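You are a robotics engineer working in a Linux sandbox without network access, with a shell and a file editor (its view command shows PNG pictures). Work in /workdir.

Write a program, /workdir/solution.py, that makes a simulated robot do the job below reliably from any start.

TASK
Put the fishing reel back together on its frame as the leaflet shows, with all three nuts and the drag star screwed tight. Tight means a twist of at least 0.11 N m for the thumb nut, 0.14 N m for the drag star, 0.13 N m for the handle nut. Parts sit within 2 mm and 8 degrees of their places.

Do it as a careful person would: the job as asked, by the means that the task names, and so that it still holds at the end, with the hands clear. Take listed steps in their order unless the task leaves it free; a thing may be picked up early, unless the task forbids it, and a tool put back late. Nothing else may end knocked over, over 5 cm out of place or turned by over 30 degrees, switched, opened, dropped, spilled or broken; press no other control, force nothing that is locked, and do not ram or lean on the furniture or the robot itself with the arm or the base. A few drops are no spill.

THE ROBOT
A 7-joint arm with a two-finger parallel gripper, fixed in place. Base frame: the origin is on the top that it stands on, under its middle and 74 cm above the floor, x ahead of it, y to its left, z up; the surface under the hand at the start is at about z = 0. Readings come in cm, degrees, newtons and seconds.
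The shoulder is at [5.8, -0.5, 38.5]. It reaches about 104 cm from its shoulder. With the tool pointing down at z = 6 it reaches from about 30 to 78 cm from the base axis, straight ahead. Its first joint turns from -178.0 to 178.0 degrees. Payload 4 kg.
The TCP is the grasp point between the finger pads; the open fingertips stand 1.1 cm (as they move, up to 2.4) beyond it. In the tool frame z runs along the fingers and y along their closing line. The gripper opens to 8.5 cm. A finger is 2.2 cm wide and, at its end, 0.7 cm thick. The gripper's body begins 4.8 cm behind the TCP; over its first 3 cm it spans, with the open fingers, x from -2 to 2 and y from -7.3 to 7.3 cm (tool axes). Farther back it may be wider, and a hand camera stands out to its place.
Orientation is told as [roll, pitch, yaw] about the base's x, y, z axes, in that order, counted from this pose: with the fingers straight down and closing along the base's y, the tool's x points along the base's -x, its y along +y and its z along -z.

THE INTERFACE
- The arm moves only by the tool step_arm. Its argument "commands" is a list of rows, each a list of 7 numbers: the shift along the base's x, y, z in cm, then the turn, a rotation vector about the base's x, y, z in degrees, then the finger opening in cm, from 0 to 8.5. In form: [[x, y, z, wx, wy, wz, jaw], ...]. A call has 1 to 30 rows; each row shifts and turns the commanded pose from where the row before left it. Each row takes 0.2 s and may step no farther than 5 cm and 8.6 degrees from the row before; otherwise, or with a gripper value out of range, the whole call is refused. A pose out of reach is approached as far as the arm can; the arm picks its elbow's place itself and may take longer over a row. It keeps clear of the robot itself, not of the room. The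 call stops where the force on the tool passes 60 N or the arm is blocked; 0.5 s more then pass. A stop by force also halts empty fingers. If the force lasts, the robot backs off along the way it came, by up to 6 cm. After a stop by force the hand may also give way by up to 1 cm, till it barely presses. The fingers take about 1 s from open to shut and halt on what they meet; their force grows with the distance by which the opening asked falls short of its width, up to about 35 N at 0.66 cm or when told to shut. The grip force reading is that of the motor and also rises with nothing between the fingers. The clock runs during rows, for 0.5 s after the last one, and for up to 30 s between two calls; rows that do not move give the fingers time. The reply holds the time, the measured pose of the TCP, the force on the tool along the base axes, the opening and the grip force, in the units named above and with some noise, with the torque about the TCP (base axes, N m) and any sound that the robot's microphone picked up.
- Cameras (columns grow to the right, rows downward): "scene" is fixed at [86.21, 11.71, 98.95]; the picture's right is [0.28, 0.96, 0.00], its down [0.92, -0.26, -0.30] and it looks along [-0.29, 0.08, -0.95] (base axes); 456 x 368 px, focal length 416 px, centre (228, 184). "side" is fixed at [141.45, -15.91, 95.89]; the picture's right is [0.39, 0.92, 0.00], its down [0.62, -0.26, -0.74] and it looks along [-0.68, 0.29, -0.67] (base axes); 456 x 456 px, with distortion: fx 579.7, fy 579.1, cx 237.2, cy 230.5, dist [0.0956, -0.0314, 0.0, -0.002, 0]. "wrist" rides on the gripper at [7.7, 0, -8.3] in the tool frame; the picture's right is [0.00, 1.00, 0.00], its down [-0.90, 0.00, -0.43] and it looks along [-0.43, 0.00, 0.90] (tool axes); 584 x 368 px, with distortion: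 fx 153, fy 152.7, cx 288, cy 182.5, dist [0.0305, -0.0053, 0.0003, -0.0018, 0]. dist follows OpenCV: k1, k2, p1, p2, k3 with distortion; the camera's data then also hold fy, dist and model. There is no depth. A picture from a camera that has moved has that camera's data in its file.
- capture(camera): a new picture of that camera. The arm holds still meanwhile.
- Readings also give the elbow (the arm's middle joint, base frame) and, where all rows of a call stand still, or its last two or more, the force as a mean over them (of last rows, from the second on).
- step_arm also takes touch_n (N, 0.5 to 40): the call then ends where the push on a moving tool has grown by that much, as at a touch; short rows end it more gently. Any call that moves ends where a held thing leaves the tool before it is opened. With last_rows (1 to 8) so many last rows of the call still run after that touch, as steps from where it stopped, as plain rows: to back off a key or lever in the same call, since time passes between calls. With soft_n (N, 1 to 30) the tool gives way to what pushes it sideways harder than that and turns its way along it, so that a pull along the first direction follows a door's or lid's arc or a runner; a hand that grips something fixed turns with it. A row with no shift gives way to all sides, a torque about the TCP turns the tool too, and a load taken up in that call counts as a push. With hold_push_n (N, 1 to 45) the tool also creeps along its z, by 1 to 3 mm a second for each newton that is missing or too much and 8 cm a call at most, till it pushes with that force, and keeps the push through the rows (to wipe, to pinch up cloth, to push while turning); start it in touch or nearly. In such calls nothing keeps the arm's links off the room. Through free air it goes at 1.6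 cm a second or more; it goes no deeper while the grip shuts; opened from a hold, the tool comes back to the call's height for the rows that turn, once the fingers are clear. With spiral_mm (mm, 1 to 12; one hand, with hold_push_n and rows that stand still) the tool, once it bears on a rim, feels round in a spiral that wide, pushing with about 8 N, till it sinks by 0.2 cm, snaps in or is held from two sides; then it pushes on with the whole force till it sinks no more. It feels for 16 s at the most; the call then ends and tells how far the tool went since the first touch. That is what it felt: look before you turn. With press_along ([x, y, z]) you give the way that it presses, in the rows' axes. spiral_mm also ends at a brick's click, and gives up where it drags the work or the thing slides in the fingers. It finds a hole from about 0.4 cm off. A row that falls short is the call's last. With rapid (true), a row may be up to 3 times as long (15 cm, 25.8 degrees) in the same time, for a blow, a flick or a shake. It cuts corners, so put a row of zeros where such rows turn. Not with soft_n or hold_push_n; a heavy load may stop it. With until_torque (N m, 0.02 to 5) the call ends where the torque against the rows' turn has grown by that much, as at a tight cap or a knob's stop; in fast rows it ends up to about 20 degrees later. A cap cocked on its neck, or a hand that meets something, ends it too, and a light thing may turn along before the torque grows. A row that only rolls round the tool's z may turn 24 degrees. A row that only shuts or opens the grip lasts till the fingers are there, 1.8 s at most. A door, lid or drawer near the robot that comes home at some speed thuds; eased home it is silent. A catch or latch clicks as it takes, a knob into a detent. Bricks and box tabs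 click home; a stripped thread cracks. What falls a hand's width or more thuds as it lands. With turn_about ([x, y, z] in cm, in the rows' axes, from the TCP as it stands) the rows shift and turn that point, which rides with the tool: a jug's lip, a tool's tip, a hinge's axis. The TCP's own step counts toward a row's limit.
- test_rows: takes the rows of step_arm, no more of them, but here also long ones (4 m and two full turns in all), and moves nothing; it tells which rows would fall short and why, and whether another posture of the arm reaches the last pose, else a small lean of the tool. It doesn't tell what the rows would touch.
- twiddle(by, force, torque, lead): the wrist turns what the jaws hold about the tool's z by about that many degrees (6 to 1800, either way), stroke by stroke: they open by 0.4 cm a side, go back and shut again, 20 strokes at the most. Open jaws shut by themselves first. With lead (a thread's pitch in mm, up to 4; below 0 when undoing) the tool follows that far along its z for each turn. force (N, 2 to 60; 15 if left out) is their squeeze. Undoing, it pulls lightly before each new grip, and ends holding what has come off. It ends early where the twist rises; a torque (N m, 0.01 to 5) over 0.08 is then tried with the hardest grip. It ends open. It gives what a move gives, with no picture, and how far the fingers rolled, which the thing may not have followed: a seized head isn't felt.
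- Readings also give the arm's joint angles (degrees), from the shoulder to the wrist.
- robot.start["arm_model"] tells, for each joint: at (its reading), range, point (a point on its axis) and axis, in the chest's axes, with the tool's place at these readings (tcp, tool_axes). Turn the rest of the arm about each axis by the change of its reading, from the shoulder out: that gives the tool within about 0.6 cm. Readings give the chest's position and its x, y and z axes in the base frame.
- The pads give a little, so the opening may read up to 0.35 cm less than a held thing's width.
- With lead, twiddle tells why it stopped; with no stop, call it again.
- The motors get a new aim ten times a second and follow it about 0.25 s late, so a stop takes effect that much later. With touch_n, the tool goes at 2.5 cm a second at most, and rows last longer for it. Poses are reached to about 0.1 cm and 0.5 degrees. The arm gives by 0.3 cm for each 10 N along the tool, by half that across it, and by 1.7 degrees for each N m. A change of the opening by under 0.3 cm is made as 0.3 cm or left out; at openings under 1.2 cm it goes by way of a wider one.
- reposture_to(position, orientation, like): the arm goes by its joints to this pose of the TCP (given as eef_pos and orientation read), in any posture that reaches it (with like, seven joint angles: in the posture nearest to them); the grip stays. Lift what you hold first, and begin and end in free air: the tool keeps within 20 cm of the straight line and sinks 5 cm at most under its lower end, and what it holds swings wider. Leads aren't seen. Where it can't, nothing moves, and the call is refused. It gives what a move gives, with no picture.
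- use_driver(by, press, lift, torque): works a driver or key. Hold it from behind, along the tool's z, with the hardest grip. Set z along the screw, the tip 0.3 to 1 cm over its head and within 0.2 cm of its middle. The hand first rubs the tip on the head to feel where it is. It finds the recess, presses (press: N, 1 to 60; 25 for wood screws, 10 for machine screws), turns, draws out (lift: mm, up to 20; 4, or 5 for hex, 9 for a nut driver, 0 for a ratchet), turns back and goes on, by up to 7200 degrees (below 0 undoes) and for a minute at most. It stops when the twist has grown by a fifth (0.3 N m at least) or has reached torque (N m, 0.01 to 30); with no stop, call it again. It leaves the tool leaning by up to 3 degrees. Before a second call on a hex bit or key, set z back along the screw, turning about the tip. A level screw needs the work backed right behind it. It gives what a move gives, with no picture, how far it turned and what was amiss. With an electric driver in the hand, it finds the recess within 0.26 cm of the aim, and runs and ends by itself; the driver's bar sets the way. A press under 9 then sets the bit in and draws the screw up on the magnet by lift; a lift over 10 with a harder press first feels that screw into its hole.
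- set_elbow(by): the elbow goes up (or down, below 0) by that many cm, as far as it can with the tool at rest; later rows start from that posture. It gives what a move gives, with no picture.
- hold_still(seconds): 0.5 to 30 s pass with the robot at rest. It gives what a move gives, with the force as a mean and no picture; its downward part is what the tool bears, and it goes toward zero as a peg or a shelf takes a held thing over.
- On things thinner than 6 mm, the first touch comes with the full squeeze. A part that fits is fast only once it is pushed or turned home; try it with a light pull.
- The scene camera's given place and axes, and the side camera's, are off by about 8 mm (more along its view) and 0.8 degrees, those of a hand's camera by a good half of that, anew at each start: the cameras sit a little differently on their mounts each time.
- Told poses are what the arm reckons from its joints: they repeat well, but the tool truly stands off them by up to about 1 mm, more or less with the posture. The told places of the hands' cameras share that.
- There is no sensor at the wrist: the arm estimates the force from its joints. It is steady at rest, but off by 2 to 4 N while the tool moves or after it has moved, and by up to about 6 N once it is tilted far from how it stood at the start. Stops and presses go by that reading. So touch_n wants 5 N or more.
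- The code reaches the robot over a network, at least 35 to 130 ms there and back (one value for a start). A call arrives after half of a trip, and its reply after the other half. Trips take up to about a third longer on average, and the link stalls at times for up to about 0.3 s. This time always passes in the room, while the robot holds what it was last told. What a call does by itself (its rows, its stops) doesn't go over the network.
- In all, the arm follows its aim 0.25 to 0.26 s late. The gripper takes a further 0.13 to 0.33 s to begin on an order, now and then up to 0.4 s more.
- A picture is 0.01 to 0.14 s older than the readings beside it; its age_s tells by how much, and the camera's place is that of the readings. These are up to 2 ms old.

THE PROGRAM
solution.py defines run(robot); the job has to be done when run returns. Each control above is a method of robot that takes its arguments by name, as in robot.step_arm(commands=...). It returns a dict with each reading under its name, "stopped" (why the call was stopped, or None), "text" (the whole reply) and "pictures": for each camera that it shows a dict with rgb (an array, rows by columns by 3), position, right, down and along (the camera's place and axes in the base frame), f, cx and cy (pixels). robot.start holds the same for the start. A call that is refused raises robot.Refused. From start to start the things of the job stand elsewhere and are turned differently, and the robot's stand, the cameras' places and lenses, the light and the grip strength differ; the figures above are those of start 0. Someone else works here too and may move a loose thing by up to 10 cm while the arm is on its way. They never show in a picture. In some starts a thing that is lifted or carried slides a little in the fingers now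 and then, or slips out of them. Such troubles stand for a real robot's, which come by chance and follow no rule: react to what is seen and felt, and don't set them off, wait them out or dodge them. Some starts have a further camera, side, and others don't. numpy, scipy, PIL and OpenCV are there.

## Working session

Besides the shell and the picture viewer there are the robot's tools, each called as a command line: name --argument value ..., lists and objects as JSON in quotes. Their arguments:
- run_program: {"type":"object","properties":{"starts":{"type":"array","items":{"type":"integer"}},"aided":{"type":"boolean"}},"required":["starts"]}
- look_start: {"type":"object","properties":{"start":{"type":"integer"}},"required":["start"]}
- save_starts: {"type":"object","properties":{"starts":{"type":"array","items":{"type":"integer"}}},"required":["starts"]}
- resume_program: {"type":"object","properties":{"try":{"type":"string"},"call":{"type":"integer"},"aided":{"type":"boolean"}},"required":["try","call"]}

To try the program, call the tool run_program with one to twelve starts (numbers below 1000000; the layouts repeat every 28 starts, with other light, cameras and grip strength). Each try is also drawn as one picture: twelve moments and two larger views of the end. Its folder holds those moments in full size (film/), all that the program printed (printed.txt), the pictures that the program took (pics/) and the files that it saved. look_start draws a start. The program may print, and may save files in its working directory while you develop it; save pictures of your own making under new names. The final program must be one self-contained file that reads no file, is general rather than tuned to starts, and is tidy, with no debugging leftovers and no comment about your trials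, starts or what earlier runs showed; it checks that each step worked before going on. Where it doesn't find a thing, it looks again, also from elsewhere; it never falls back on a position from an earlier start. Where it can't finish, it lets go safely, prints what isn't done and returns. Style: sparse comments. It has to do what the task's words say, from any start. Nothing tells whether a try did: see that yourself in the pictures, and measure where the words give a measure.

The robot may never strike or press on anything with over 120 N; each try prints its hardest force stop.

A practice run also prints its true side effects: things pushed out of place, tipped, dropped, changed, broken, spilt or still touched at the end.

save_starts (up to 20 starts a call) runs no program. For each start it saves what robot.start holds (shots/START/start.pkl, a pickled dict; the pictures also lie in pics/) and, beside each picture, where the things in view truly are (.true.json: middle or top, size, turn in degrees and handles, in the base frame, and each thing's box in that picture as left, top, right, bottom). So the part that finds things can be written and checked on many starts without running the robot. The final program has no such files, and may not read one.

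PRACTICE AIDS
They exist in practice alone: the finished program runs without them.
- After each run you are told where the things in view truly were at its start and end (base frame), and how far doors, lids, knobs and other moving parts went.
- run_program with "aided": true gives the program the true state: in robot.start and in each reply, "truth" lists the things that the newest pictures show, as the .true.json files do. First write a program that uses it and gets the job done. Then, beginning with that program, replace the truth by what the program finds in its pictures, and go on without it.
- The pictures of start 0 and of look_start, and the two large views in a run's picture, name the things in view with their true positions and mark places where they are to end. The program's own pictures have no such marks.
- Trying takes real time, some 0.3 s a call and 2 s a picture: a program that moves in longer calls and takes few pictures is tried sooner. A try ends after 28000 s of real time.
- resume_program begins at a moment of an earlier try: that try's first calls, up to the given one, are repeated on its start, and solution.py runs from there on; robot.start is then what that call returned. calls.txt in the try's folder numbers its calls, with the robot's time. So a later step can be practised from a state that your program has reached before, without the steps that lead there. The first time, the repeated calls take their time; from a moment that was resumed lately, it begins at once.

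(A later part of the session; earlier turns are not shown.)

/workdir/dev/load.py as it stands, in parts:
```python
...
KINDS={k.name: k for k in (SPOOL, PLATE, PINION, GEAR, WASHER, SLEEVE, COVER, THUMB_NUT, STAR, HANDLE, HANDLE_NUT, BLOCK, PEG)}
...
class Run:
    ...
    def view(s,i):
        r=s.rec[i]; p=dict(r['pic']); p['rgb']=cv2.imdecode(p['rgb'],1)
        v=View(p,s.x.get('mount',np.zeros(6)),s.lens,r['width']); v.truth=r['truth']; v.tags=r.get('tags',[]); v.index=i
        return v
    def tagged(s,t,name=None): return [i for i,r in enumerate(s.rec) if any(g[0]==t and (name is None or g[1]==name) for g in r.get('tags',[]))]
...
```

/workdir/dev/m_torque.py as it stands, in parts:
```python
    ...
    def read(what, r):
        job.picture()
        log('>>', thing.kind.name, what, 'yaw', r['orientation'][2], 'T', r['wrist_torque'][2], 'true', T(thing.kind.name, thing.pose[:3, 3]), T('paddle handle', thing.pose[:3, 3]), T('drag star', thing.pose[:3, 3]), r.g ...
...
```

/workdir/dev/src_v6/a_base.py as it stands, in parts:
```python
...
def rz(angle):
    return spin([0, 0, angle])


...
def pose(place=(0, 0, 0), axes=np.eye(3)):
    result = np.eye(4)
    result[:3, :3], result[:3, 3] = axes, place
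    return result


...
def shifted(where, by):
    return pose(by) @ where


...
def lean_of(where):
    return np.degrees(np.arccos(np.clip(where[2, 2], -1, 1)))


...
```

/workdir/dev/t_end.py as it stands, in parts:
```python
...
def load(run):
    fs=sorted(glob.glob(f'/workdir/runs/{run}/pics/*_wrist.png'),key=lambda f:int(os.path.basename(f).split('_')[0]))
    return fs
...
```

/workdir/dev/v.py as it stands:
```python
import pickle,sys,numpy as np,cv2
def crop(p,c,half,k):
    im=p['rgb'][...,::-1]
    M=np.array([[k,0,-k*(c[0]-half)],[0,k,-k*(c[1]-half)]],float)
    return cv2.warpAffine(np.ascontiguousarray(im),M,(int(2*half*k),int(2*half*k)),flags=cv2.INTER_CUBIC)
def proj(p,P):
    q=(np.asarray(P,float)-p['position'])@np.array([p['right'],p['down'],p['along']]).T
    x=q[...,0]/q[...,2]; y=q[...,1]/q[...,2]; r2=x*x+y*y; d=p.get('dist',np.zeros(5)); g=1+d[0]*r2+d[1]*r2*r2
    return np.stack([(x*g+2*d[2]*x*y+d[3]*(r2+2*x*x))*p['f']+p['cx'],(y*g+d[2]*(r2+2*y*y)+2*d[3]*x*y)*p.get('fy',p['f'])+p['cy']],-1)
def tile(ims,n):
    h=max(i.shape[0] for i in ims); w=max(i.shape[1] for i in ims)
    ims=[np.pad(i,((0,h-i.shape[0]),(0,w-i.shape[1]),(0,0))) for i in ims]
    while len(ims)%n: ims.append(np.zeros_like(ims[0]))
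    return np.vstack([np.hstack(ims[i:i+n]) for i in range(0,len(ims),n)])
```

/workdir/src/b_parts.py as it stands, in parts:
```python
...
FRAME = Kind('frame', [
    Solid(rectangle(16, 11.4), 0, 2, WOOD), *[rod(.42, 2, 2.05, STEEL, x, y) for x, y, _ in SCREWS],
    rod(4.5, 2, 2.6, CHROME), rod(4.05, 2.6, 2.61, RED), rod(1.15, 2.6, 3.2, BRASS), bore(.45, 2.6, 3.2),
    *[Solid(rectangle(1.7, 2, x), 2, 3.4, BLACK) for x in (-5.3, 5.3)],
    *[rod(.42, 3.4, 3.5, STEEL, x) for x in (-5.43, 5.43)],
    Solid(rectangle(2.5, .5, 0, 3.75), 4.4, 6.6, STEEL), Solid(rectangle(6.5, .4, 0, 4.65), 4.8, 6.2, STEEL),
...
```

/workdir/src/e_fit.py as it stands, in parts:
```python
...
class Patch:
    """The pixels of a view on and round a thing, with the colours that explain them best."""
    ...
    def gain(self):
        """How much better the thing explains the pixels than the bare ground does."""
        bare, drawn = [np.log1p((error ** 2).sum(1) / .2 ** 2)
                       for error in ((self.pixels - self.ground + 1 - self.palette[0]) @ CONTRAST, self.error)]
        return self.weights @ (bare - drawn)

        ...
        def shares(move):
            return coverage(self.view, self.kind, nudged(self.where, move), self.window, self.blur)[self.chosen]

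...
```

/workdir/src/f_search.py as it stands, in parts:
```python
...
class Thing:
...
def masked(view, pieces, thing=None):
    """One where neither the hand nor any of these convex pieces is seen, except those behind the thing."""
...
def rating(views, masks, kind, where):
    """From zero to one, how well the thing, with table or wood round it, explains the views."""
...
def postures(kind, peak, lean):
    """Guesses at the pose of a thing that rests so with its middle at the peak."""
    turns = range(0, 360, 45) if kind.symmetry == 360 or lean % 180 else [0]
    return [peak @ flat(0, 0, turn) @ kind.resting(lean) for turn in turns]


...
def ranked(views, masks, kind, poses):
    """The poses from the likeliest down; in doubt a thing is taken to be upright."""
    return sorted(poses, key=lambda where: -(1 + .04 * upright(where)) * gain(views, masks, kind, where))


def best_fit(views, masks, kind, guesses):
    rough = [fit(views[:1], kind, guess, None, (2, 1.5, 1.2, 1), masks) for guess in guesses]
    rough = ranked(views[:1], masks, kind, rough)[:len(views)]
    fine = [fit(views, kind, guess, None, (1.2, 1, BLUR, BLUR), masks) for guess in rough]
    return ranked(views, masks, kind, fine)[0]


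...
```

View /workdir/pics/m.png

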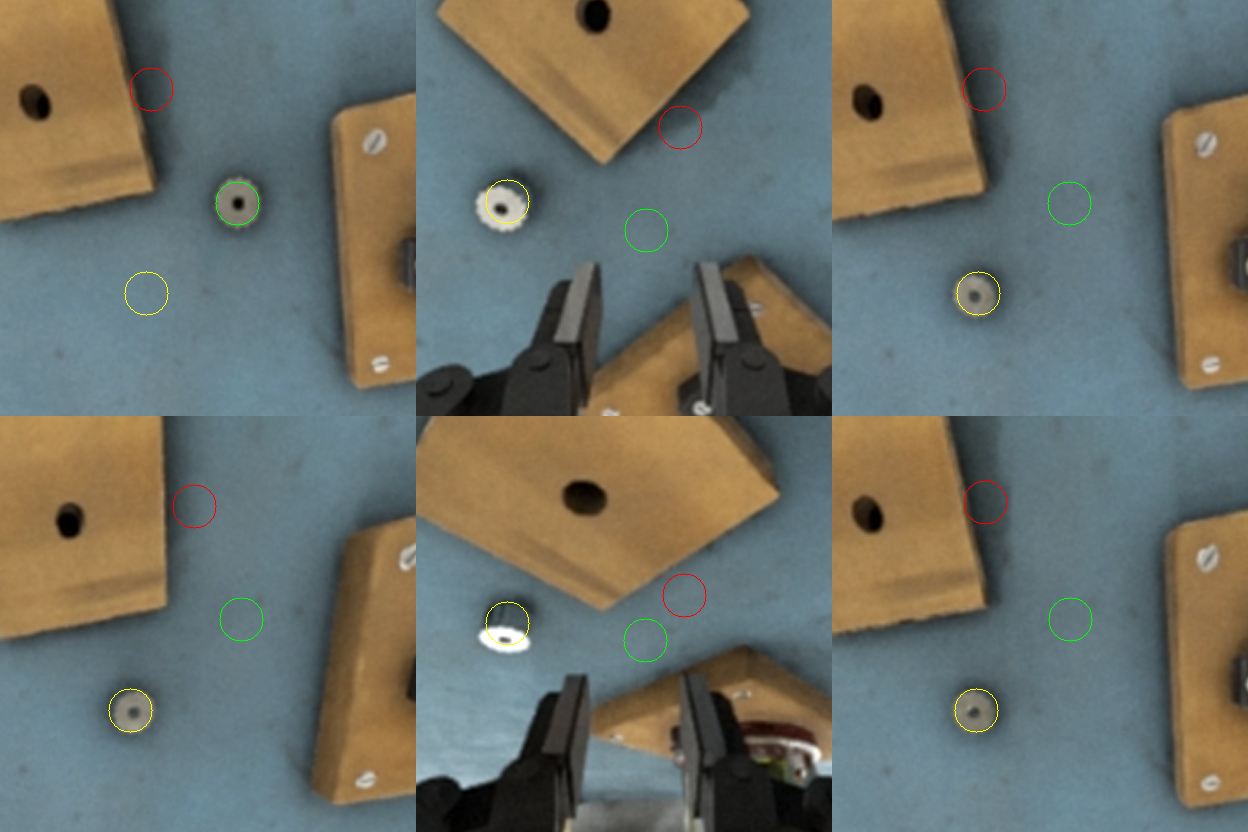

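```bash
cd /workdir; export OMP_NUM_THREADS=1; ls -la runs/02[0-7]*/rec.pkl 2>/dev/null | awk '{print $5/1e6, $9}' | tr '\n' ';'; cat > dev/t_pres.py <<'EOF'
exec(open('/workdir/dev/load.py').read())
def log(*a): pass
def presence(v,k,w,m=None):
    p=Patch(v,k,w,m,ring=3); return p.gain()/max(p.weights@(1-p.shares[:,0]),1.)
rng=np.random.default_rng(0); T={}; F={}
for run in sys.argv[1:]:
    R=Run(run); fr=R.x['frame']; fp=Thing(FRAME,fr).pieces
    for i in R.tagged('pre'):
        g=[g for g in R.rec[i]['tags'] if g[0]=='pre'][0]; k=KINDS[g[1]]; w=g[2]
        j=max(j for j in R.tagged('look',g[1]) if j<i); v,u=R.view(j),R.view(i)
        m,mu=masked(v,fp,Thing(k,w)),masked(u,fp,Thing(k,w))
        T.setdefault(k.name,[]).append((round(presence(v,k,w,m),2),round(presence(u,k,w,mu),2),round(rating([v],[m],k,w),2),round(rating([u],[mu],k,w),2),round(lean_of(w)),run[-3:],i))
        for _ in range(2):
            a=rng.uniform(0,360); q=shifted(w,rz(a)@(2*k.radius+1+rng.uniform(0,2),0,0))
            best=ranked([v],[m],k,[best_fit([v],[masked(v,fp+Thing(k,w).pieces)],k,postures(k,pose(q[:3,3]*(1,1,0)),lean)[::2]) for lean in (0,*k.leans)])[0]
            mm=masked(v,fp+Thing(k,w).pieces); r=rating([v],[mm],k,best)
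            if r>.18: F.setdefault(k.name,[]).append((round(r,2),round(presence(v,k,best,mm),2)))
for n in T:
    print(n,len(T[n]),'lowest above',[tuple(map(lambda x:x if isinstance(x,(str,int)) else round(float(x),2),t)) for t in sorted(T[n])[:3]])
    print('     lowest pre',[tuple(map(lambda x:x if isinstance(x,(str,int)) else round(float(x),2),t)) for t in sorted(T[n],key=lambda t:t[1])[:4]])
    print('     phantoms',[(round(float(a),2),round(float(b),2)) for a,b in sorted(F.get(n,[]))[::-1][:8]])
EOF
time python dev/t_pres.py 030_start{208..219} 029_start{203,204,206,207,196,199}
```

```text
7.69682 runs/020_start110/rec.pkl;0.648854 runs/021_start110/rec.pkl;15.2151 runs/022_start110/rec.pkl;4.4652 runs/023_start110/rec.pkl;31.4718 runs/024_start100/rec.pkl;29.2983 runs/024_start106/rec.pkl;37.4477 runs/024_start107/rec.pkl;31.6233 runs/024_start108/rec.pkl;10.2252 runs/025_start110/rec.pkl;67.2224 runs/026_start28/rec.pkl;99.6087 runs/026_start30/rec.pkl;72.7566 runs/026_start32/rec.pkl;87.4022 runs/026_start34/rec.pkl;68.1873 runs/026_start36/rec.pkl;66.9936 runs/026_start38/rec.pkl;111.746 runs/026_start40/rec.pkl;46.9001 runs/026_start42/rec.pkl;114.537 runs/026_start44/rec.pkl;107.995 runs/026_start46/rec.pkl;71.5145 runs/027_start29/rec.pkl;68.1974 runs/027_start31/rec.pkl;87.2442 runs/027_start33/rec.pkl;52.4927 runs/027_start35/rec.pkl;52.583 runs/027_start37/rec.pkl;79.7477 runs/027_start39/rec.pkl;50.2197 runs/027_start41/rec.pkl;35.8896 runs/027_start43/rec.pkl;line spool 21 lowest above [(0.89, 0.55, 0.56, 0.69, 0, '215', 16), (0.96, 0.92, 0.7, 0.62, 0, '199', 16), (0.99, 0.67, 0.83, 0.74, 0, '213', 16)]
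     lowest pre [(0.89, 0.55, 0.56, 0.69, 0, '215', 16), (0.99, 0.67, 0.83, 0.74, 0, '213', 16), (1.29, 0.77, 0.83, 0.66, 0, '203', 16), (1.03, 0.77, 0.78, 0.69, 0, '206', 16)]
     phantoms [(0.18, 0.11), (0.18, 0.06)]
bridge plate 21 lowest above [(1.99, 1.89, 0.79, 0.75, 0, '199', 33), (2.08, 1.83, 0.92, 0.88, 0, '212', 20), (2.09, 1.68, 0.82, 0.78, 0, '217', 20)]
     lowest pre [(2.09, 1.68, 0.82, 0.78, 0, '217', 20), (2.12, 1.75, 0.91, 0.84, 0, '214', 26), (2.1, 1.76, 0.88, 0.84, 0, '213', 20), (2.11, 1.76, 0.88, 0.8, 0, '204', 26)]
     phantoms [(0.18, 0.02)]
pinion 23 lowest above [(1.64, 1.35, 0.61, 0.57, 0, '206', 32), (1.68, 1.56, 0.48, 0.48, 0, '215', 24), (1.72, 1.55, 0.62, 0.57, 0, '211', 24)]
     lowest pre [(1.86, 0.07, 0.51, 0.06, 0, '218', 30), (1.64, 1.35, 0.61, 0.57, 0, '206', 32), (1.78, 1.38, 0.47, 0.39, 0, '218', 40), (1.75, 1.44, 0.51, 0.48, 0, '217', 24)]
     phantoms [(0.23, 0.76), (0.21, 0.88)]
main gear 19 lowest above [(2.29, 2.1, 0.71, 0.69, 0, '217', 28), (2.29, 2.18, 0.73, 0.75, 0, '219', 28), (2.29, 2.28, 0.7, 0.76, 0, '213', 42)]
     lowest pre [(2.32, 1.95, 0.7, 0.68, 0, '199', 44), (2.3, 1.96, 0.71, 0.68, 0, '208', 28), (2.39, 2.01, 0.76, 0.73, 0, '203', 37), (2.3, 2.05, 0.72, 0.71, 0, '212', 38)]
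     phantoms [(0.32, 1.15), (0.29, 0.8)]
drag washer 18 lowest above [(1.04, 0.57, 0.64, 0.62, 0, '215', 32), (1.08, 0.76, 0.66, 0.63, 0, '203', 41), (1.1, 0.89, 0.61, 0.55, 0, '212', 42)]
     lowest pre [(1.11, 0.54, 0.61, 0.66, 0, '211', 32), (1.04, 0.57, 0.64, 0.62, 0, '215', 32), (1.18, 0.66, 0.58, 0.61, 0, '214', 46), (1.19, 0.67, 0.58, 0.59, 0, '217', 32)]
     phantoms []
drag sleeve 28 lowest above [(0.52, 0.47, 0.85, 0.82, 0, '212', 46), (0.62, 0.51, 0.65, 0.65, 0, '214', 57), (0.62, 0.52, 0.61, 0.62, 0, '214', 50)]
     lowest pre [(0.73, 0.01, 0.78, 0.14, 0, '207', 39), (1.11, 0.28, 0.56, 0.43, 103, '219', 42), (0.52, 0.47, 0.85, 0.82, 0, '212', 46), (0.66, 0.49, 0.71, 0.78, 0, '199', 52)]
     phantoms [(0.24, 0.18), (0.23, 0.27), (0.22, 0.15), (0.18, 0.23), (0.18, 0.15), (0.18, 0.14), (0.18, 0.12)]
side cover 25 lowest above [(2.17, 2.03, 0.6, 0.53, 0, '215', 40), (2.19, 2.1, 0.59, 0.49, 0, '212', 50), (2.2, 1.97, 0.62, 0.53, 0, '207', 56)]
     lowest pre [(2.2, 1.97, 0.62, 0.53, 0, '207', 56), (2.17, 2.03, 0.6, 0.53, 0, '215', 40), (2.27, 2.08, 0.67, 0.6, 0, '204', 65), (2.31, 2.09, 0.66, 0.63, 0, '209', 40)]
     phantoms []
thumb nut 40 lowest above [(0.0, 0.02, 0.26, 0.26, 48, '216', 47), (0.85, 0.62, 0.82, 0.78, 0, '212', 58), (0.87, 0.48, 0.77, 0.67, 0, '214', 76)]
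     lowest pre [(0.97, 0.01, 0.79, 0.18, 0, '209', 44), (1.41, 0.01, 0.63, 0.22, 0, '216', 44), (0.0, 0.02, 0.26, 0.26, 48, '216', 47), (1.63, 0.41, 0.61, 0.39, 0, '215', 50)]
     phantoms [(0.36, 0.21), (0.35, 0.11), (0.31, 0.01), (0.3, 0.23), (0.29, 0.48), (0.26, 0.24), (0.26, 0.01), (0.25, 0.02)]
drag star 24 lowest above [(0.28, 0.53, 0.61, 0.66, 0, '210', 52), (0.32, 0.76, 0.69, 0.67, 0, '207', 81), (0.33, 0.71, 0.64, 0.72, 0, '216', 62)]
     lowest pre [(0.49, 0.51, 0.71, 0.72, 0, '204', 92), (0.28, 0.53, 0.61, 0.66, 0, '210', 52), (0.68, 0.57, 0.74, 0.7, 0, '214', 80), (0.74, 0.58, 0.73, 0.7, 0, '207', 77)]
     phantoms []
paddle handle 24 lowest above [(0.74, 0.48, 0.68, 0.63, 0, '214', 89), (0.75, 0.49, 0.74, 0.69, 0, '212', 66), (0.76, 0.63, 0.7, 0.71, 0, '210', 61)]
     lowest pre [(0.74, 0.48, 0.68, 0.63, 0, '214', 89), (0.75, 0.49, 0.74, 0.69, 0, '212', 66), (0.89, 0.5, 0.6, 0.47, 105, '215', 72), (0.8, 0.56, 0.75, 0.74, 0, '204', 104)]
     phantoms []
handle nut 22 lowest above [(2.53, 0.0, 0.59, 0.0, 0, '203', 95), (2.68, 2.57, 0.41, 0.47, 0, '210', 71), (2.7, 2.35, 0.64, 0.58, 90, '203', 102)]
     lowest pre [(2.53, 0.0, 0.59, 0.0, 0, '203', 95), (3.26, 0.0, 0.72, 0.02, 0, '204', 111), (2.73, 2.27, 0.52, 0.55, 0, '218', 85), (3.34, 2.31, 0.54, 0.63, 0, '209', 76)]
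     phantoms []
real	4m5.494s
user	4m4.077s
sys	0m0.462s
```

```bash
cd /workdir; ls; ls src dev; wc -l src/*.py; cat dev/final.sh; cat dev/build.sh
```

```text
__pycache__
dev
pics
runs
shots
solution.py
src
start0
dev:
__pycache__
ba1.py
build.sh
cal28.pkl
devtail.py
ed.py
exp_asm.py
final.sh
frames.pkl
g1.py
g2.py
layouts.pkl
leaf.py
leans.pkl
load.py
m19.npy
m_crank.py
m_data.py
m_drop.py
m_drop2.py
m_ease.py
m_main.py
m_offsets.py
m_settle.py
m_strip.py
m_torque.py
mkresume.py
p1.py
p2.py
p3.py
p4.py
p5.py
p6.py
reproj.pkl
sd.pkl
show.sh
slides.pkl
solution_028.py
src_v1
src_v2
src_v3
src_v4
src_v5
src_v5b
src_v6
stat1.py
t_216.py
t_any.py
t_any2.py
t_back.py
t_bias.py
t_chain.py
t_crop.py
t_dims.py
t_drops.py
t_egg.py
t_end.py
t_end2.py
t_end3.py
t_fallen.py
t_hand.py
t_hfit.py
t_hh.py
t_hm.py
t_hyaw.py
t_lean0.py
t_lean1.py
t_lp.py
t_lying.py
t_nut.py
t_odd.py
t_off.py
t_peak.py
t_plan.py
t_plate.py
t_plate2.py
t_pres.py
t_repo.py
t_reproj.py
t_res.py
t_sd.py
t_search.py
t_shaft.py
t_shove.py
t_show.py
t_slide.py
t_slide2.py
t_slips.py
t_tr.py
t_truth.py
t_yaw.py
t_yaw2.py
v.py
vis.py
xlib.py
yaw2.pkl

src:
a_base.py
b_parts.py
c_arm.py
d_view.py
e_fit.py
f_search.py
g_bench.py
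h_job.py
  132 src/a_base.py
  214 src/b_parts.py
  285 src/c_arm.py
  118 src/d_view.py
  166 src/e_fit.py
  288 src/f_search.py
  227 src/g_bench.py
  460 src/h_job.py
 1890 total
#!/bin/bash
# the final file: the sources without their log lines
cd /workdir; python - <<'PY'
import glob,re
parts=[]
for f in sorted(glob.glob('src/[a-y]_*.py')):
    parts.append(''.join(l for l in open(f) if not re.match(r'\s*(log|tag)\(',l)).strip('\n'))
open('solution.py','w').write('\n\n\n'.join(parts)+'\n')
PY
python -m py_compile solution.py
#!/bin/bash
# build.sh MAIN : development build
cd /workdir; cat src/[a-y]_*.py | sed 's/^def run(robot)/def real_run(robot)/' > solution.py; cat dev/devtail.py dev/$1 >> solution.py; python -m py_compile solution.py
```

```bash
cd /workdir; cat src/c_arm.py
```

```text
# ---------------------------------------------------------------- the arm

CAMERA = np.array([7.7, 0., -8.3])
TOUCH = 8.
HIGHEST_SWING = 78      # beyond this turn of the first joint the upper arm nears the stand's pole
STAND = Kind('stand', [Solid(rectangle(21, 34.5, 1.5, 4.75), 7, 10, DARK), rod(11, 0, 7, DARK),
                       rod(4.8, 10, 30, DARK, 6), rod(3.2, 10, 70, DARK, -5.5, 17.5)], 10.)
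STAND.cloud = np.vstack([STAND.cloud, *itertools.product(np.arange(-3, 12, 1.5), np.arange(-12, 22, 1.5), (7, 10))])


def hand_boxes(opening):
    """The hand as boxes in tool axes, each a low and a high corner; the two pads come first."""
    tip, half = fingertip(opening), opening / 2
    pad = np.array([(-1.1, half, tip - 3.75), (1.1, half + .75, tip)])
    link = np.array([(-1.8, half + .1, tip - 7.2), (1.8, half + 3.2, tip - 3.7)])
    return np.array([
        pad, np.sort(pad * [1, -1, 1], 0), link, np.sort(link * [1, -1, 1], 0),
        [(-2, -7.3, -9), (2, 7.3, -4.8)], [(-4.4, -4.4, -31), (4.4, 4.4, -7.8)],
        [(-6.2, -2.2, -12), (10, 2.2, -7.4)], [(0, -4.8, -17), (8.5, 4.8, -12)]])


def corners(box):
    return np.array(list(itertools.product(*np.transpose(box))))


def segment_gap(points, a, b):
    share = np.clip((points - a) @ (b - a) / np.dot(b - a, b - a), 0, 1)
    return np.linalg.norm(points - a - share[:, None] * (b - a), axis=1).min()


@dataclass
class Load:
    """What the hand holds: its pose in the tool's axes as reckoned and as first seen, its box, its width,
    and how far it could slide down without leaving the fingers."""
    held: np.ndarray
    seen: np.ndarray
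    box: np.ndarray
    width: float
    slack: float


def box_gap(boxes, where, points):
    local = (points - where[:3, 3]) @ where[:3, :3]
    local = local[(abs(local[:, :2]) < 16).all(1) & (local[:, 2] < 16), None]
    outside = np.maximum(boxes[:, 0] - local, local - boxes[:, 1])
    return (np.linalg.norm(np.maximum(outside, 0), axis=2) + np.minimum(outside.max(2), 0)).min(initial=9.)


def lowest(boxes, where):
    return where[2, 3] + np.minimum(boxes[:, 0] * where[2, :3], boxes[:, 1] * where[2, :3]).sum(1).min()


class Arm:
    def __init__(self, robot):
        self.robot = robot
        model = robot.start['arm_model']
        points = np.array(model['point']) + robot.start['chest position']
        tcp = np.array(model['tcp']) + robot.start['chest position']
        self.shoulder = np.r_[points[0, :2], points[1, 2]]
        self.links = np.linalg.norm(np.diff([points[1], points[3], points[5], tcp], axis=0), axis=1)
        self.limits = np.array(model['range'], float) + [4, -4]
        self.obstacles = STAND.cloud
        self.floor = 0.
        self.load = None
        self.note(robot.start)
        self.aim, self.jaw = self.tool, min(self.width, 8.5)

    def note(self, reply):
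        self.reply = reply
        axes = Rotation.from_euler('xyz', reply['orientation'], degrees=True).as_matrix() @ TOOL_DOWN
        self.tool = pose(reply['eef_pos'], axes)
        self.joints = np.array(reply['joint angles'], float)
        self.width = reply['gripper_width']
        if self.load and (abs(self.width - self.load.width) > .6 or 'left the tool' in (reply['stopped'] or '')):
            self.load, self.aim = None, self.tool
            raise Slip(self.tool[:3, 3])
        return reply

    def bearing(self, place):
        return heading(place[:2] - self.shoulder[:2])

    def reach(self, place):
        return np.linalg.norm(place[:2] - self.shoulder[:2])

    def skeleton(self, joints):
        """The elbow, the wrist and the tool's pose at these joint angles."""
        upper = rz(joints[0]) @ ry(joints[1])
        fore = upper @ rz(-joints[2]) @ ry(joints[3])
        axes = fore @ rz(-joints[4]) @ ry(joints[5]) @ rz(180 - joints[6])
        elbow = self.shoulder + self.links[0] * upper[:, 2]
        wrist = elbow + self.links[1] * fore[:, 2]
        return elbow, wrist, pose(wrist + self.links[2] * axes[:, 2], axes)

    def solve(self, goal, strict=True):
        """Joint angles for a tool pose, the elbow as high as the pole allows; None if out of reach."""
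        upper_arm, forearm, hand = self.links
        span = goal[:3, 3] - hand * goal[:3, 2] - self.shoulder
        length = np.linalg.norm(span)
        if not 26 < length < upper_arm + forearm - .7:
            return None
        along = span / length
        above = UP - along[2] * along
        above /= np.linalg.norm(above)
        lean = np.arccos((upper_arm ** 2 + length ** 2 - forearm ** 2) / (2 * upper_arm * length))
        for swivel in range(0, 75, 4):
            arm = np.cos(lean) * along + np.sin(lean) * spin(along * swivel) @ above
            first = heading(span) + wrap(heading(arm) - heading(span), 180)
            if first <= HIGHEST_SWING:
                break
        second = np.degrees(np.arctan2(arm @ rz(first)[:, 0], arm[2]))
        upper = rz(first) @ ry(second)
        fore = (span - upper_arm * arm) @ upper / forearm
        third, fourth = -heading(fore), np.degrees(np.arccos(np.clip(fore[2], -1, 1)))
        rest = (upper @ rz(-third) @ ry(fourth)).T @ goal[:3, :3]
        fifth = -wrap(heading(rest[:, 2]), 180)
        rest = rz(fifth) @ rest
        sixth = np.degrees(np.arctan2(rest[0, 2], rest[2, 2]))
        seventh = wrap(180 - heading((ry(-sixth) @ rest)[:, 0]))
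        joints = np.array([first, second, third, fourth, fifth, sixth, seventh])
        fits = (joints > self.limits[:, 0]).all() and (joints < self.limits[:, 1]).all()
        fits = fits and first <= HIGHEST_SWING and (abs(sixth) > 10 or abs(fifth) < 20)
        return joints if fits or not strict else None

    def clearance(self, tool, opening=None, load=None, obstacles=None, elbow=None, sag=False):
        """The least gap between the table or the obstacles and the hand, what it holds and the forearm."""
        boxes = hand_boxes(self.jaw if opening is None else opening)
        points = self.obstacles if obstacles is None else obstacles
        gaps = [box_gap(boxes, tool, points), lowest(boxes[2:], tool)]
        if self.floor:
            gaps.append(lowest(boxes, tool) - self.floor)
        if load:
            for where in (tool @ load.held, raised(tool @ load.held, -sag * load.slack)):
                gaps += [box_gap(load.box[None], where, points), lowest(load.box[None], where)]
        if elbow is not None:
            wrist = tool[:3, 3] - self.links[2] * tool[:3, 2]
            gaps += [segment_gap(points, wrist, elbow) - 6, wrist[2] - 6]
        return min(gaps)

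    def free(self, tool, margin, strict=True, **hand):
        joints = self.solve(tool, strict)
        return joints is not None and self.clearance(tool, elbow=self.skeleton(joints)[0], **hand) >= margin

    def rows(self, start, goal, pace):
        shift, turn = goal[:3, 3] - start[:3, 3], spin_of(goal[:3, :3] @ start[:3, :3].T)
        count = max(1, int(np.ceil(max(np.linalg.norm(shift) / pace, np.linalg.norm(turn) / 8))))
        return [[*map(float, np.r_[shift, turn] / count), float(self.jaw)] for _ in range(count)]

    def send(self, rows, goal, **options):
        """Runs the rows and tells whether they came to their end."""
        for first in range(0, len(rows), 30):
            if self.note(self.robot.step_arm(commands=rows[first:first + 30], **options))['stopped']:
                self.aim = self.tool
                return False
        self.aim = goal
        return True

    def move(self, goal, pace=4., **options):
        if not self.send(self.rows(self.aim, goal, pace), goal, **options) and distance(self.tool, goal) > 1:
            raise Trouble('the arm was stopped on its way')

    def touch(self, goal, pace):
        """Moves toward the goal till the hand, or what it holds, meets something."""
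        self.send(self.rows(self.aim, goal, pace), goal, touch_n=TOUCH)

    def approach(self, goal):
        """Feels its way to a pose and tells whether it got there; a stop may be a mere jolt of the force reading."""
        for _ in range(3):
            self.touch(goal, 1.)
            if distance(self.tool, goal) < .35:
                return True
        return False

    def settle(self, goal, pace=2.):
        """Moves to the goal and takes out what the readings still differ by."""
        self.move(goal, pace)
        for _ in range(3):
            rise = goal[2, 3] - self.tool[2, 3]
            there = apart(goal, self.tool) < .03 and abs(rise) < .06 and turn_between(goal, self.tool) < .35
            if there or np.linalg.norm(self.reply['force']) > 2 * TOUCH:
                break
            self.aim = self.tool
            self.move(goal)

    def grip(self, opening):
        self.jaw = float(np.clip(opening, 0, 8.5))
        self.note(self.robot.step_arm(commands=[[0, 0, 0, 0, 0, 0, self.jaw]]))
        return self.width

    def feel_round(self, width):
        """Presses down and feels round for a hole."""
        self.note(self.robot.step_arm(commands=[[0, 0, 0, 0, 0, 0, self.jaw]] * 3, hold_push_n=10, spiral_mm=width,
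                                      press_along=[0, 0, -1]))
        self.aim = self.tool

    def wiggle(self):
        """Circles and rocks the tool a little while it presses down."""
        phase = np.linspace(0, 4 * np.pi, 29)
        swell = np.minimum(1, np.minimum(phase, phase[::-1]) / 2.5)[:, None]
        waves = np.cos(phase[:, None] * (1, 1, 0, 1.5, 1.5, 1.5) - np.radians((0, 90, 0, 0, 90, 90)))
        steps = np.diff(swell * waves * (.25, .25, 0, 1.7, 1.7, 1.2), axis=0).tolist()
        self.note(self.robot.step_arm(commands=[step + [self.jaw] for step in steps], hold_push_n=7,
                                      press_along=[0, 0, -1]))
        self.aim = self.tool

    def twiddle(self, by, torque, lead):
        """Turns a nut; tells how far the fingers rolled and the twist at which they stopped."""
        reply = self.note(self.robot.twiddle(by=by, torque=torque, lead=lead))
        self.aim, self.jaw, stop = self.tool, self.width, reply['stopped'] or ''
        slipping = re.search(r'about ([\d.]+) N m', stop)
        return float(reply['fingers rolled']), float(slipping[1]) if slipping else torque * ('torque asked' in stop)

    def sweep(self, start, end):
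        count = int(abs(end - start).max() / 3) + 2
        return [self.skeleton(start + share * (end - start)) for share in np.linspace(0, 1, count)]

    def ray(self, tool, way, margin, hand):
        """Every third centimetre of the straight line along which the tool goes that way unhindered."""
        spots = ((length, shifted(tool, way * length)) for length in range(1, 33))
        return list(itertools.takewhile(lambda pair: self.free(pair[1], margin, strict=False, **hand), spots))[2::3]

    def exits(self, tool, joints, hand):
        """Poses in free air straight above or behind this one, or else beside it, with their joint angles."""
        margin = min(self.clearance(tool, **hand) - .3, .5)
        usual = [UP] if slant(tool) < 8 else [UP, -tool[:3, 2], rz(heading(-tool[:3, 2])) @ (.97, 0, .24)]
        for ways, least in ((usual, margin), (level(circle(.9, corners=8), .44), max(margin, .1))):
            spots = [(0, tool)] + [pair for way in ways for pair in self.ray(tool, way, least, hand)]
            found = [(length, spot, joints + wrap(self.solve(spot, False) - joints) if length else joints)
                     for length, spot in spots if self.clearance(spot, sag=True, **hand) >= 1.5]
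            if found:
                break
        return found

    def route(self, goal, hand):
        """How far and where to go straight out, and the postures to swing through from there."""
        if (posture := self.solve(goal)) is None:
            raise Trouble('a pose is out of reach')
        ways = itertools.product(self.exits(self.aim, self.joints, hand), self.exits(goal, posture, hand))
        ways = sorted(ways, key=lambda pair: pair[0][0] + 2 * pair[1][0])
        for detour in (False, True):
            for (length, out, start), (_, into, end) in ways:
                legs = [(into, end)]
                if detour:
                    bearing = (self.bearing(out[:3, 3]) + self.bearing(into[:3, 3])) / 2
                    via = pose(self.shoulder + rz(bearing) @ (45, 0, 0), pointing(bearing))
                    legs.insert(0, (via, self.solve(via, strict=False)))
                postures = [start] + [joints for _, joints in legs]
                if all(self.clearance(tool, elbow=elbow, sag=True, **hand) >= 1.5
                       for a, b in zip(postures, postures[1:]) for elbow, _, tool in self.sweep(a, b)):
                    return length, out, legs
        raise Trouble('no clear way for the arm')

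    def reposture(self, goal, joints):
        angles = Rotation.from_matrix(goal[:3, :3] @ TOOL_DOWN).as_euler('xyz', degrees=True)
        self.note(self.robot.reposture_to(position=goal[:3, 3].tolist(), orientation=angles.tolist(),
                                          like=joints.tolist()))
        self.aim = self.tool if self.reply['stopped'] else goal
        if distance(self.tool, goal) > 1:
            self.move(raised(self.tool, 3), 1.)
            raise Trouble('the arm fell short of its goal')

    def swing(self, goal, joints, splits=3):
        """Goes by the joints to a posture, in legs so short that the arm takes no other way than this."""
        path = np.array([tool[:3, 3] for _, _, tool in self.sweep(self.joints, joints)])
        line = np.linspace(path[0], path[-1], len(path))
        if not splits or np.linalg.norm(path - line, axis=1).max() < 14 and line[:, 2].min() - path[:, 2].min() < 3.5:
            with suppress(self.robot.Refused):
                return self.reposture(goal, joints)
        if not splits:
            raise Trouble('the arm found no way to its goal')
        middle = (self.joints + joints) / 2
        self.swing(self.skeleton(middle)[2], middle, splits - 1)
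        self.swing(goal, joints, splits - 1)

    def travel(self, goal):
        """Goes through free air to a pose, round what is known to be in the way."""
        for _ in range(4):
            length, out, legs = self.route(goal, dict(opening=min(self.width, 8.5), load=self.load))
            if not length:
                break
            self.move(out)
        for spot, joints in legs:
            self.swing(spot, joints)
        if not np.allclose(goal, self.aim):
            self.move(goal, **dict(touch_n=TOUCH) if self.load else {})
```

```bash
cd /workdir; cat src/g_bench.py
```

```text
# ---------------------------------------------------------------- the bench

OUTLOOKS = (-30, 9), (-30, -15), (0, -18), (30, -15), (30, 9), (0, 12)
SAFE_HEIGHT = 9.
HOLDERS = BLOCK, PEG


class Bench:
    """The robot with what it knows of the table."""

    def __init__(self, robot):
        self.robot, self.arm = robot, Arm(robot)
        self.lens = inverse(self.arm.tool) @ View(robot.start['pictures']['wrist']).told
        self.mount = np.zeros(6)
        self.frame = self.leaflet = None
        self.things = [Thing(kind) for kind in [seat.kind for seat in SEATS] + list(HOLDERS)]
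        self.spots = []

    def picture(self):
        picture = self.robot.capture(camera='wrist')['pictures']['wrist']
        return View(picture, self.mount, self.lens, self.arm.width)

    def known(self, *without):
        things = [Thing(STAND, np.eye(4)), Thing(FRAME, self.frame), Thing(LEAFLET, self.leaflet), *self.things]
        return [thing for thing in things if thing.pose is not None and thing not in without]

    def obstacles(self, *without):
        return np.vstack([thing.cloud for thing in self.known(*without)])

    def pieces(self, *without):
        return [piece for thing in self.known(*without) for piece in thing.pieces]

    def travel(self, goal):
        self.arm.obstacles = self.obstacles()
        self.arm.travel(goal)

    def viewpoint(self, target, height, side=None):
        """A tool pose that has the camera as nearly over the target as the arm can bring it."""
        self.arm.obstacles = self.obstacles()
        bearing, options = self.arm.bearing(target), []
        side = bearing if side is None else side
        for turn, tilt, pull in itertools.product(range(-180, 180, 30), range(-30, 46, 15), range(-24, 25, 4)):
            axes = pointing(side + turn, tilt)
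            eye = target + rz(bearing) @ (pull, 0, height)
            x, y, z = (target - eye) @ axes
            if -.6 * z < x < .12 * z and abs(y) < .8 * z:
                options.append((abs(pull) + abs(tilt) / 6 + abs(turn) / 45, pose(eye - axes @ CAMERA, axes)))
        for _, tool in sorted(options, key=lambda option: option[0]):
            if self.arm.free(tool, 2.5):
                return tool
        raise Trouble('no place to look from')

    def look(self, target, height, side=None):
        self.travel(self.viewpoint(np.asarray(target, float), height, side))
        return self.picture()

    def find_frame(self):
        """Finds the frame and the leaflet, and corrects the hand camera's mounting on the way."""
        self.arm.floor = 27.5
        self.arm.move(raised(self.arm.aim, max(0, 33 - self.arm.aim[2, 3])))
        spots = [spot_frame(View(picture), (35, 10), 70) for picture in self.robot.start['pictures'].values()]
        targets = [where[:3, 3] for score, where in sorted(spots, key=lambda spot: -spot[0]) if score > .05]
        targets += [self.arm.shoulder * (1, 1, 0) + rz(bearing) @ (50, 0, 0) for bearing in (30, -10, 70, -50)]
        for target in targets:
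            score, frame = spot_frame(self.look(target, 42), target, 35)
            if score > .12:
                break
        else:
            raise Trouble('the frame was not found')
        views = [self.look(frame[:3, 3], 42)]
        self.frame, self.arm.floor = spot_frame(views[0], frame[:3, 3], 16)[1], SAFE_HEIGHT
        middle, bearing = self.frame[:3, 3], self.arm.bearing(self.frame[:3, 3])
        for turn, height, ahead in ((90, 27, -4), (150, 16.5, 0), (75, 16.5, -5), (0, 16.5, 0),
                                    (-75, 16.5, -5), (-150, 16.5, 0), (-90, 27, 4)):
            self.travel(pose(middle + rz(bearing + turn) @ (ahead, 0, height), pointing(bearing + turn)))
            views.append(self.picture())
        self.mount, self.frame = calibrate(views[1:], self.frame)
        views = [view.correct(self.mount) for view in views]
        self.leaflet = spot_leaflet(views, self.frame)
        log('calibrated', self.mount, self.frame[:2, 3], heading(self.frame[:3, 0]), 'leaflet', self.leaflet[:2, 3], heading(self.leaflet[:3, 0]))
        return views

    def prepare(self):
        for tries_left in (2, 1, 0):
            try:
                return self.survey(self.find_frame(), (False, True))
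            except Trouble:
                if not tries_left:
                    raise

    def missing(self):
        return [thing for thing in self.things if thing.pose is None and thing.kind.grips]

    def identify(self, views, middle, half, passes=(True,)):
        """Gives a pose to each thing that has none and shows in the views."""
        search = Search(views, middle, half, self.pieces())
        for leaning in passes:
            wanted = [thing for thing in self.things if thing.pose is None]
            for kind, where in search.assign([thing.kind for thing in wanted], leaning):
                thing = next(thing for thing in wanted if thing.kind is kind and thing.pose is None)
                thing.pose, thing.askew, thing.doubt = where, False, max(thing.doubt, TIPPED if leaning else SURE)
                log('found', kind.name, where[:3, 3], heading(where[:3, 0]), where[2, 2])
            if not self.missing():
                break
        return search

    def survey(self, views, passes=(True,)):
        """Looks over the whole table, and again from other places while a part is missing."""
        outlooks = [apply(self.frame, (x, y, 0)) for x, y in OUTLOOKS]
        others = [self.arm.shoulder * (1, 1, 0) + rz(bearing) @ (reach, 0, 0)
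                  for reach, way in ((28, 1), (72, -1)) for bearing in range(-60, 101, 40)[::way]]
        for targets in (outlooks, others):
            views += self.overlook([(target, 30) for target in targets])
            search = self.identify(views, self.frame[:2, 3], 66, passes)
            self.spots = self.spots or search.open_spots()
            if not self.missing():
                break

    def overlook(self, outlooks):
        """Views taken with the hand high over whatever may lie on the table."""
        self.arm.floor, views = SAFE_HEIGHT, []
        for outlook in outlooks:
            with suppress(Trouble):
                views.append(self.look(*outlook))
        self.arm.floor = 0.
        return views

    def lose(self, thing, place):
        """Forgets where the thing is, and the holder that it may have been moved with."""
        thing.pose, thing.last_seen = None, place * (1, 1, 0)
        for other in self.things:
            if other.kind in HOLDERS and other.pose is not None and apart(other.pose, pose(place)) < 1:
                other.pose = None

    def backed(self, views, thing):
        return [view.against(self.known(thing)) for view in views]

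    def strays(self, thing, views, middle, half):
        supports = [other.cloud for other in self.known(thing) if other.kind not in (STAND, LEAFLET)]
        return strays(views, thing.kind, middle, half, np.vstack(supports))

    def leads(self, thing):
        """Poses at which a lost thing may be: round where it was last seen, round the reel, then anywhere."""
        views, middle = [], self.frame[:3, 3]
        for place, half in ((thing.last_seen, 27), (middle, 27), (middle, 66)):
            if place is None:
                continue
            log('SEEK', thing.kind.name, place, half)
            thing.pose = None
            if half < 30:
                sides = self.arm.bearing(place) + np.array([90, 0, -90])
                views += self.overlook([(place + rz(side) @ (7, 0, 0), 27, side) for side in sides])
                self.identify(views, place, half)
            else:
                self.survey(views)
            if thing.pose is not None:
                yield thing.pose
            for spot in self.strays(thing, self.backed(views, thing), place, half):
                thing.doubt, thing.askew = FALLEN, True
                yield centred(thing.kind, np.eye(3), spot)

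    def flanking(self):
        """Views from either side of where the hand is."""
        middle, views = self.arm.aim, []
        for offset in (9, -9):
            tool = middle @ pose((0, offset, 0))
            if self.arm.free(tool, 2):
                self.travel(tool)
                views.append(self.picture())
        return views

    def confirm(self, thing, views, leans=()):
        """Refines the thing's pose from close views, trying these other leans too, and tells whether it is there."""
        if thing.askew:
            views = self.backed(views, thing)
            masks = in_sight(views, thing.kind.centre(thing.pose)[2])
        else:
            holders = [other for other in self.things if other.kind in HOLDERS]
            masks = [masked(view, self.pieces(thing, *holders), thing) for view in views]
        guesses = [[thing.pose]] + [postures(thing.kind, pose(thing.middle), lean) for lean in leans]
        where = ranked(views, masks, thing.kind, [best_fit(views, masks, thing.kind, poses) for poses in guesses])[0]
        score = min(rating(some, masks, thing.kind, where) for some in (views, views[:1]))
        log('confirm', thing.kind.name, where[:3, 3], 'moved', apart(where, thing.pose), 'up', where[2, 2], 'score', score, len(views), leans or '')
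        if score > (FAIR if thing.askew else POOR):
            thing.pose = where
        return thing.pose is where

    def examine(self, thing):
        """Makes sure of a thing's pose from close by; returns the view from above, or None if it is not there."""
        expected, view = thing.pose, self.look(thing.middle + thing.footing * UP, 18 + thing.kind.face)
        tag('look', thing.kind.name, thing.pose)
        if thing.doubt == SURE and self.confirm(thing, [view]) and apart(thing.pose, expected) < .5:
            return view
        views, leans = [view] + self.flanking(), () if thing.askew else (0, *thing.kind.leans)
        if thing.doubt == FALLEN:
            backed, priors = self.backed(views, thing), [] if thing.askew else [thing.pose]
            for place in self.strays(thing, backed, thing.middle, thing.kind.radius + 2)[:1]:
                (thing.pose, thing.askew), leans = fallen_pose(backed, thing.kind, place, priors), ()
        return view if self.confirm(thing, views, leans) else None

    def locate(self, thing):
        """Finds a thing, brings its neighbours up to date and returns the view from above."""
        view = thing.pose is not None and self.examine(thing)
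        if not view and thing.pose is not None:
            self.lose(thing, thing.middle)
        fresh = (lead for lead in self.leads(thing) if all(apart(lead, dud) > 2 for dud in thing.duds))
        leads = itertools.chain(fresh, self.leads(thing))
        while not view:
            thing.pose = next(leads, None)
            if thing.pose is None:
                raise Impasse(f'the {thing.kind.name} was not found')
            with suppress(Trouble):
                view = self.examine(thing)
        for other in self.known(thing):
            loose = not other.fitted if other.kind.grips else other.kind in HOLDERS and thing.doubt == FALLEN
            if loose and apart(other.pose, thing.pose) < other.kind.radius + 6:
                self.confirm(other, [view])
        return view

    def inspect(self, place):
        """Views of a place on the reel."""
        view = self.look(place, 15)
        return [view] + self.flanking()

    def reel(self, *without):
        return [Thing(FRAME, self.frame)] + [thing for thing in self.things if thing.fitted and thing not in without]
```

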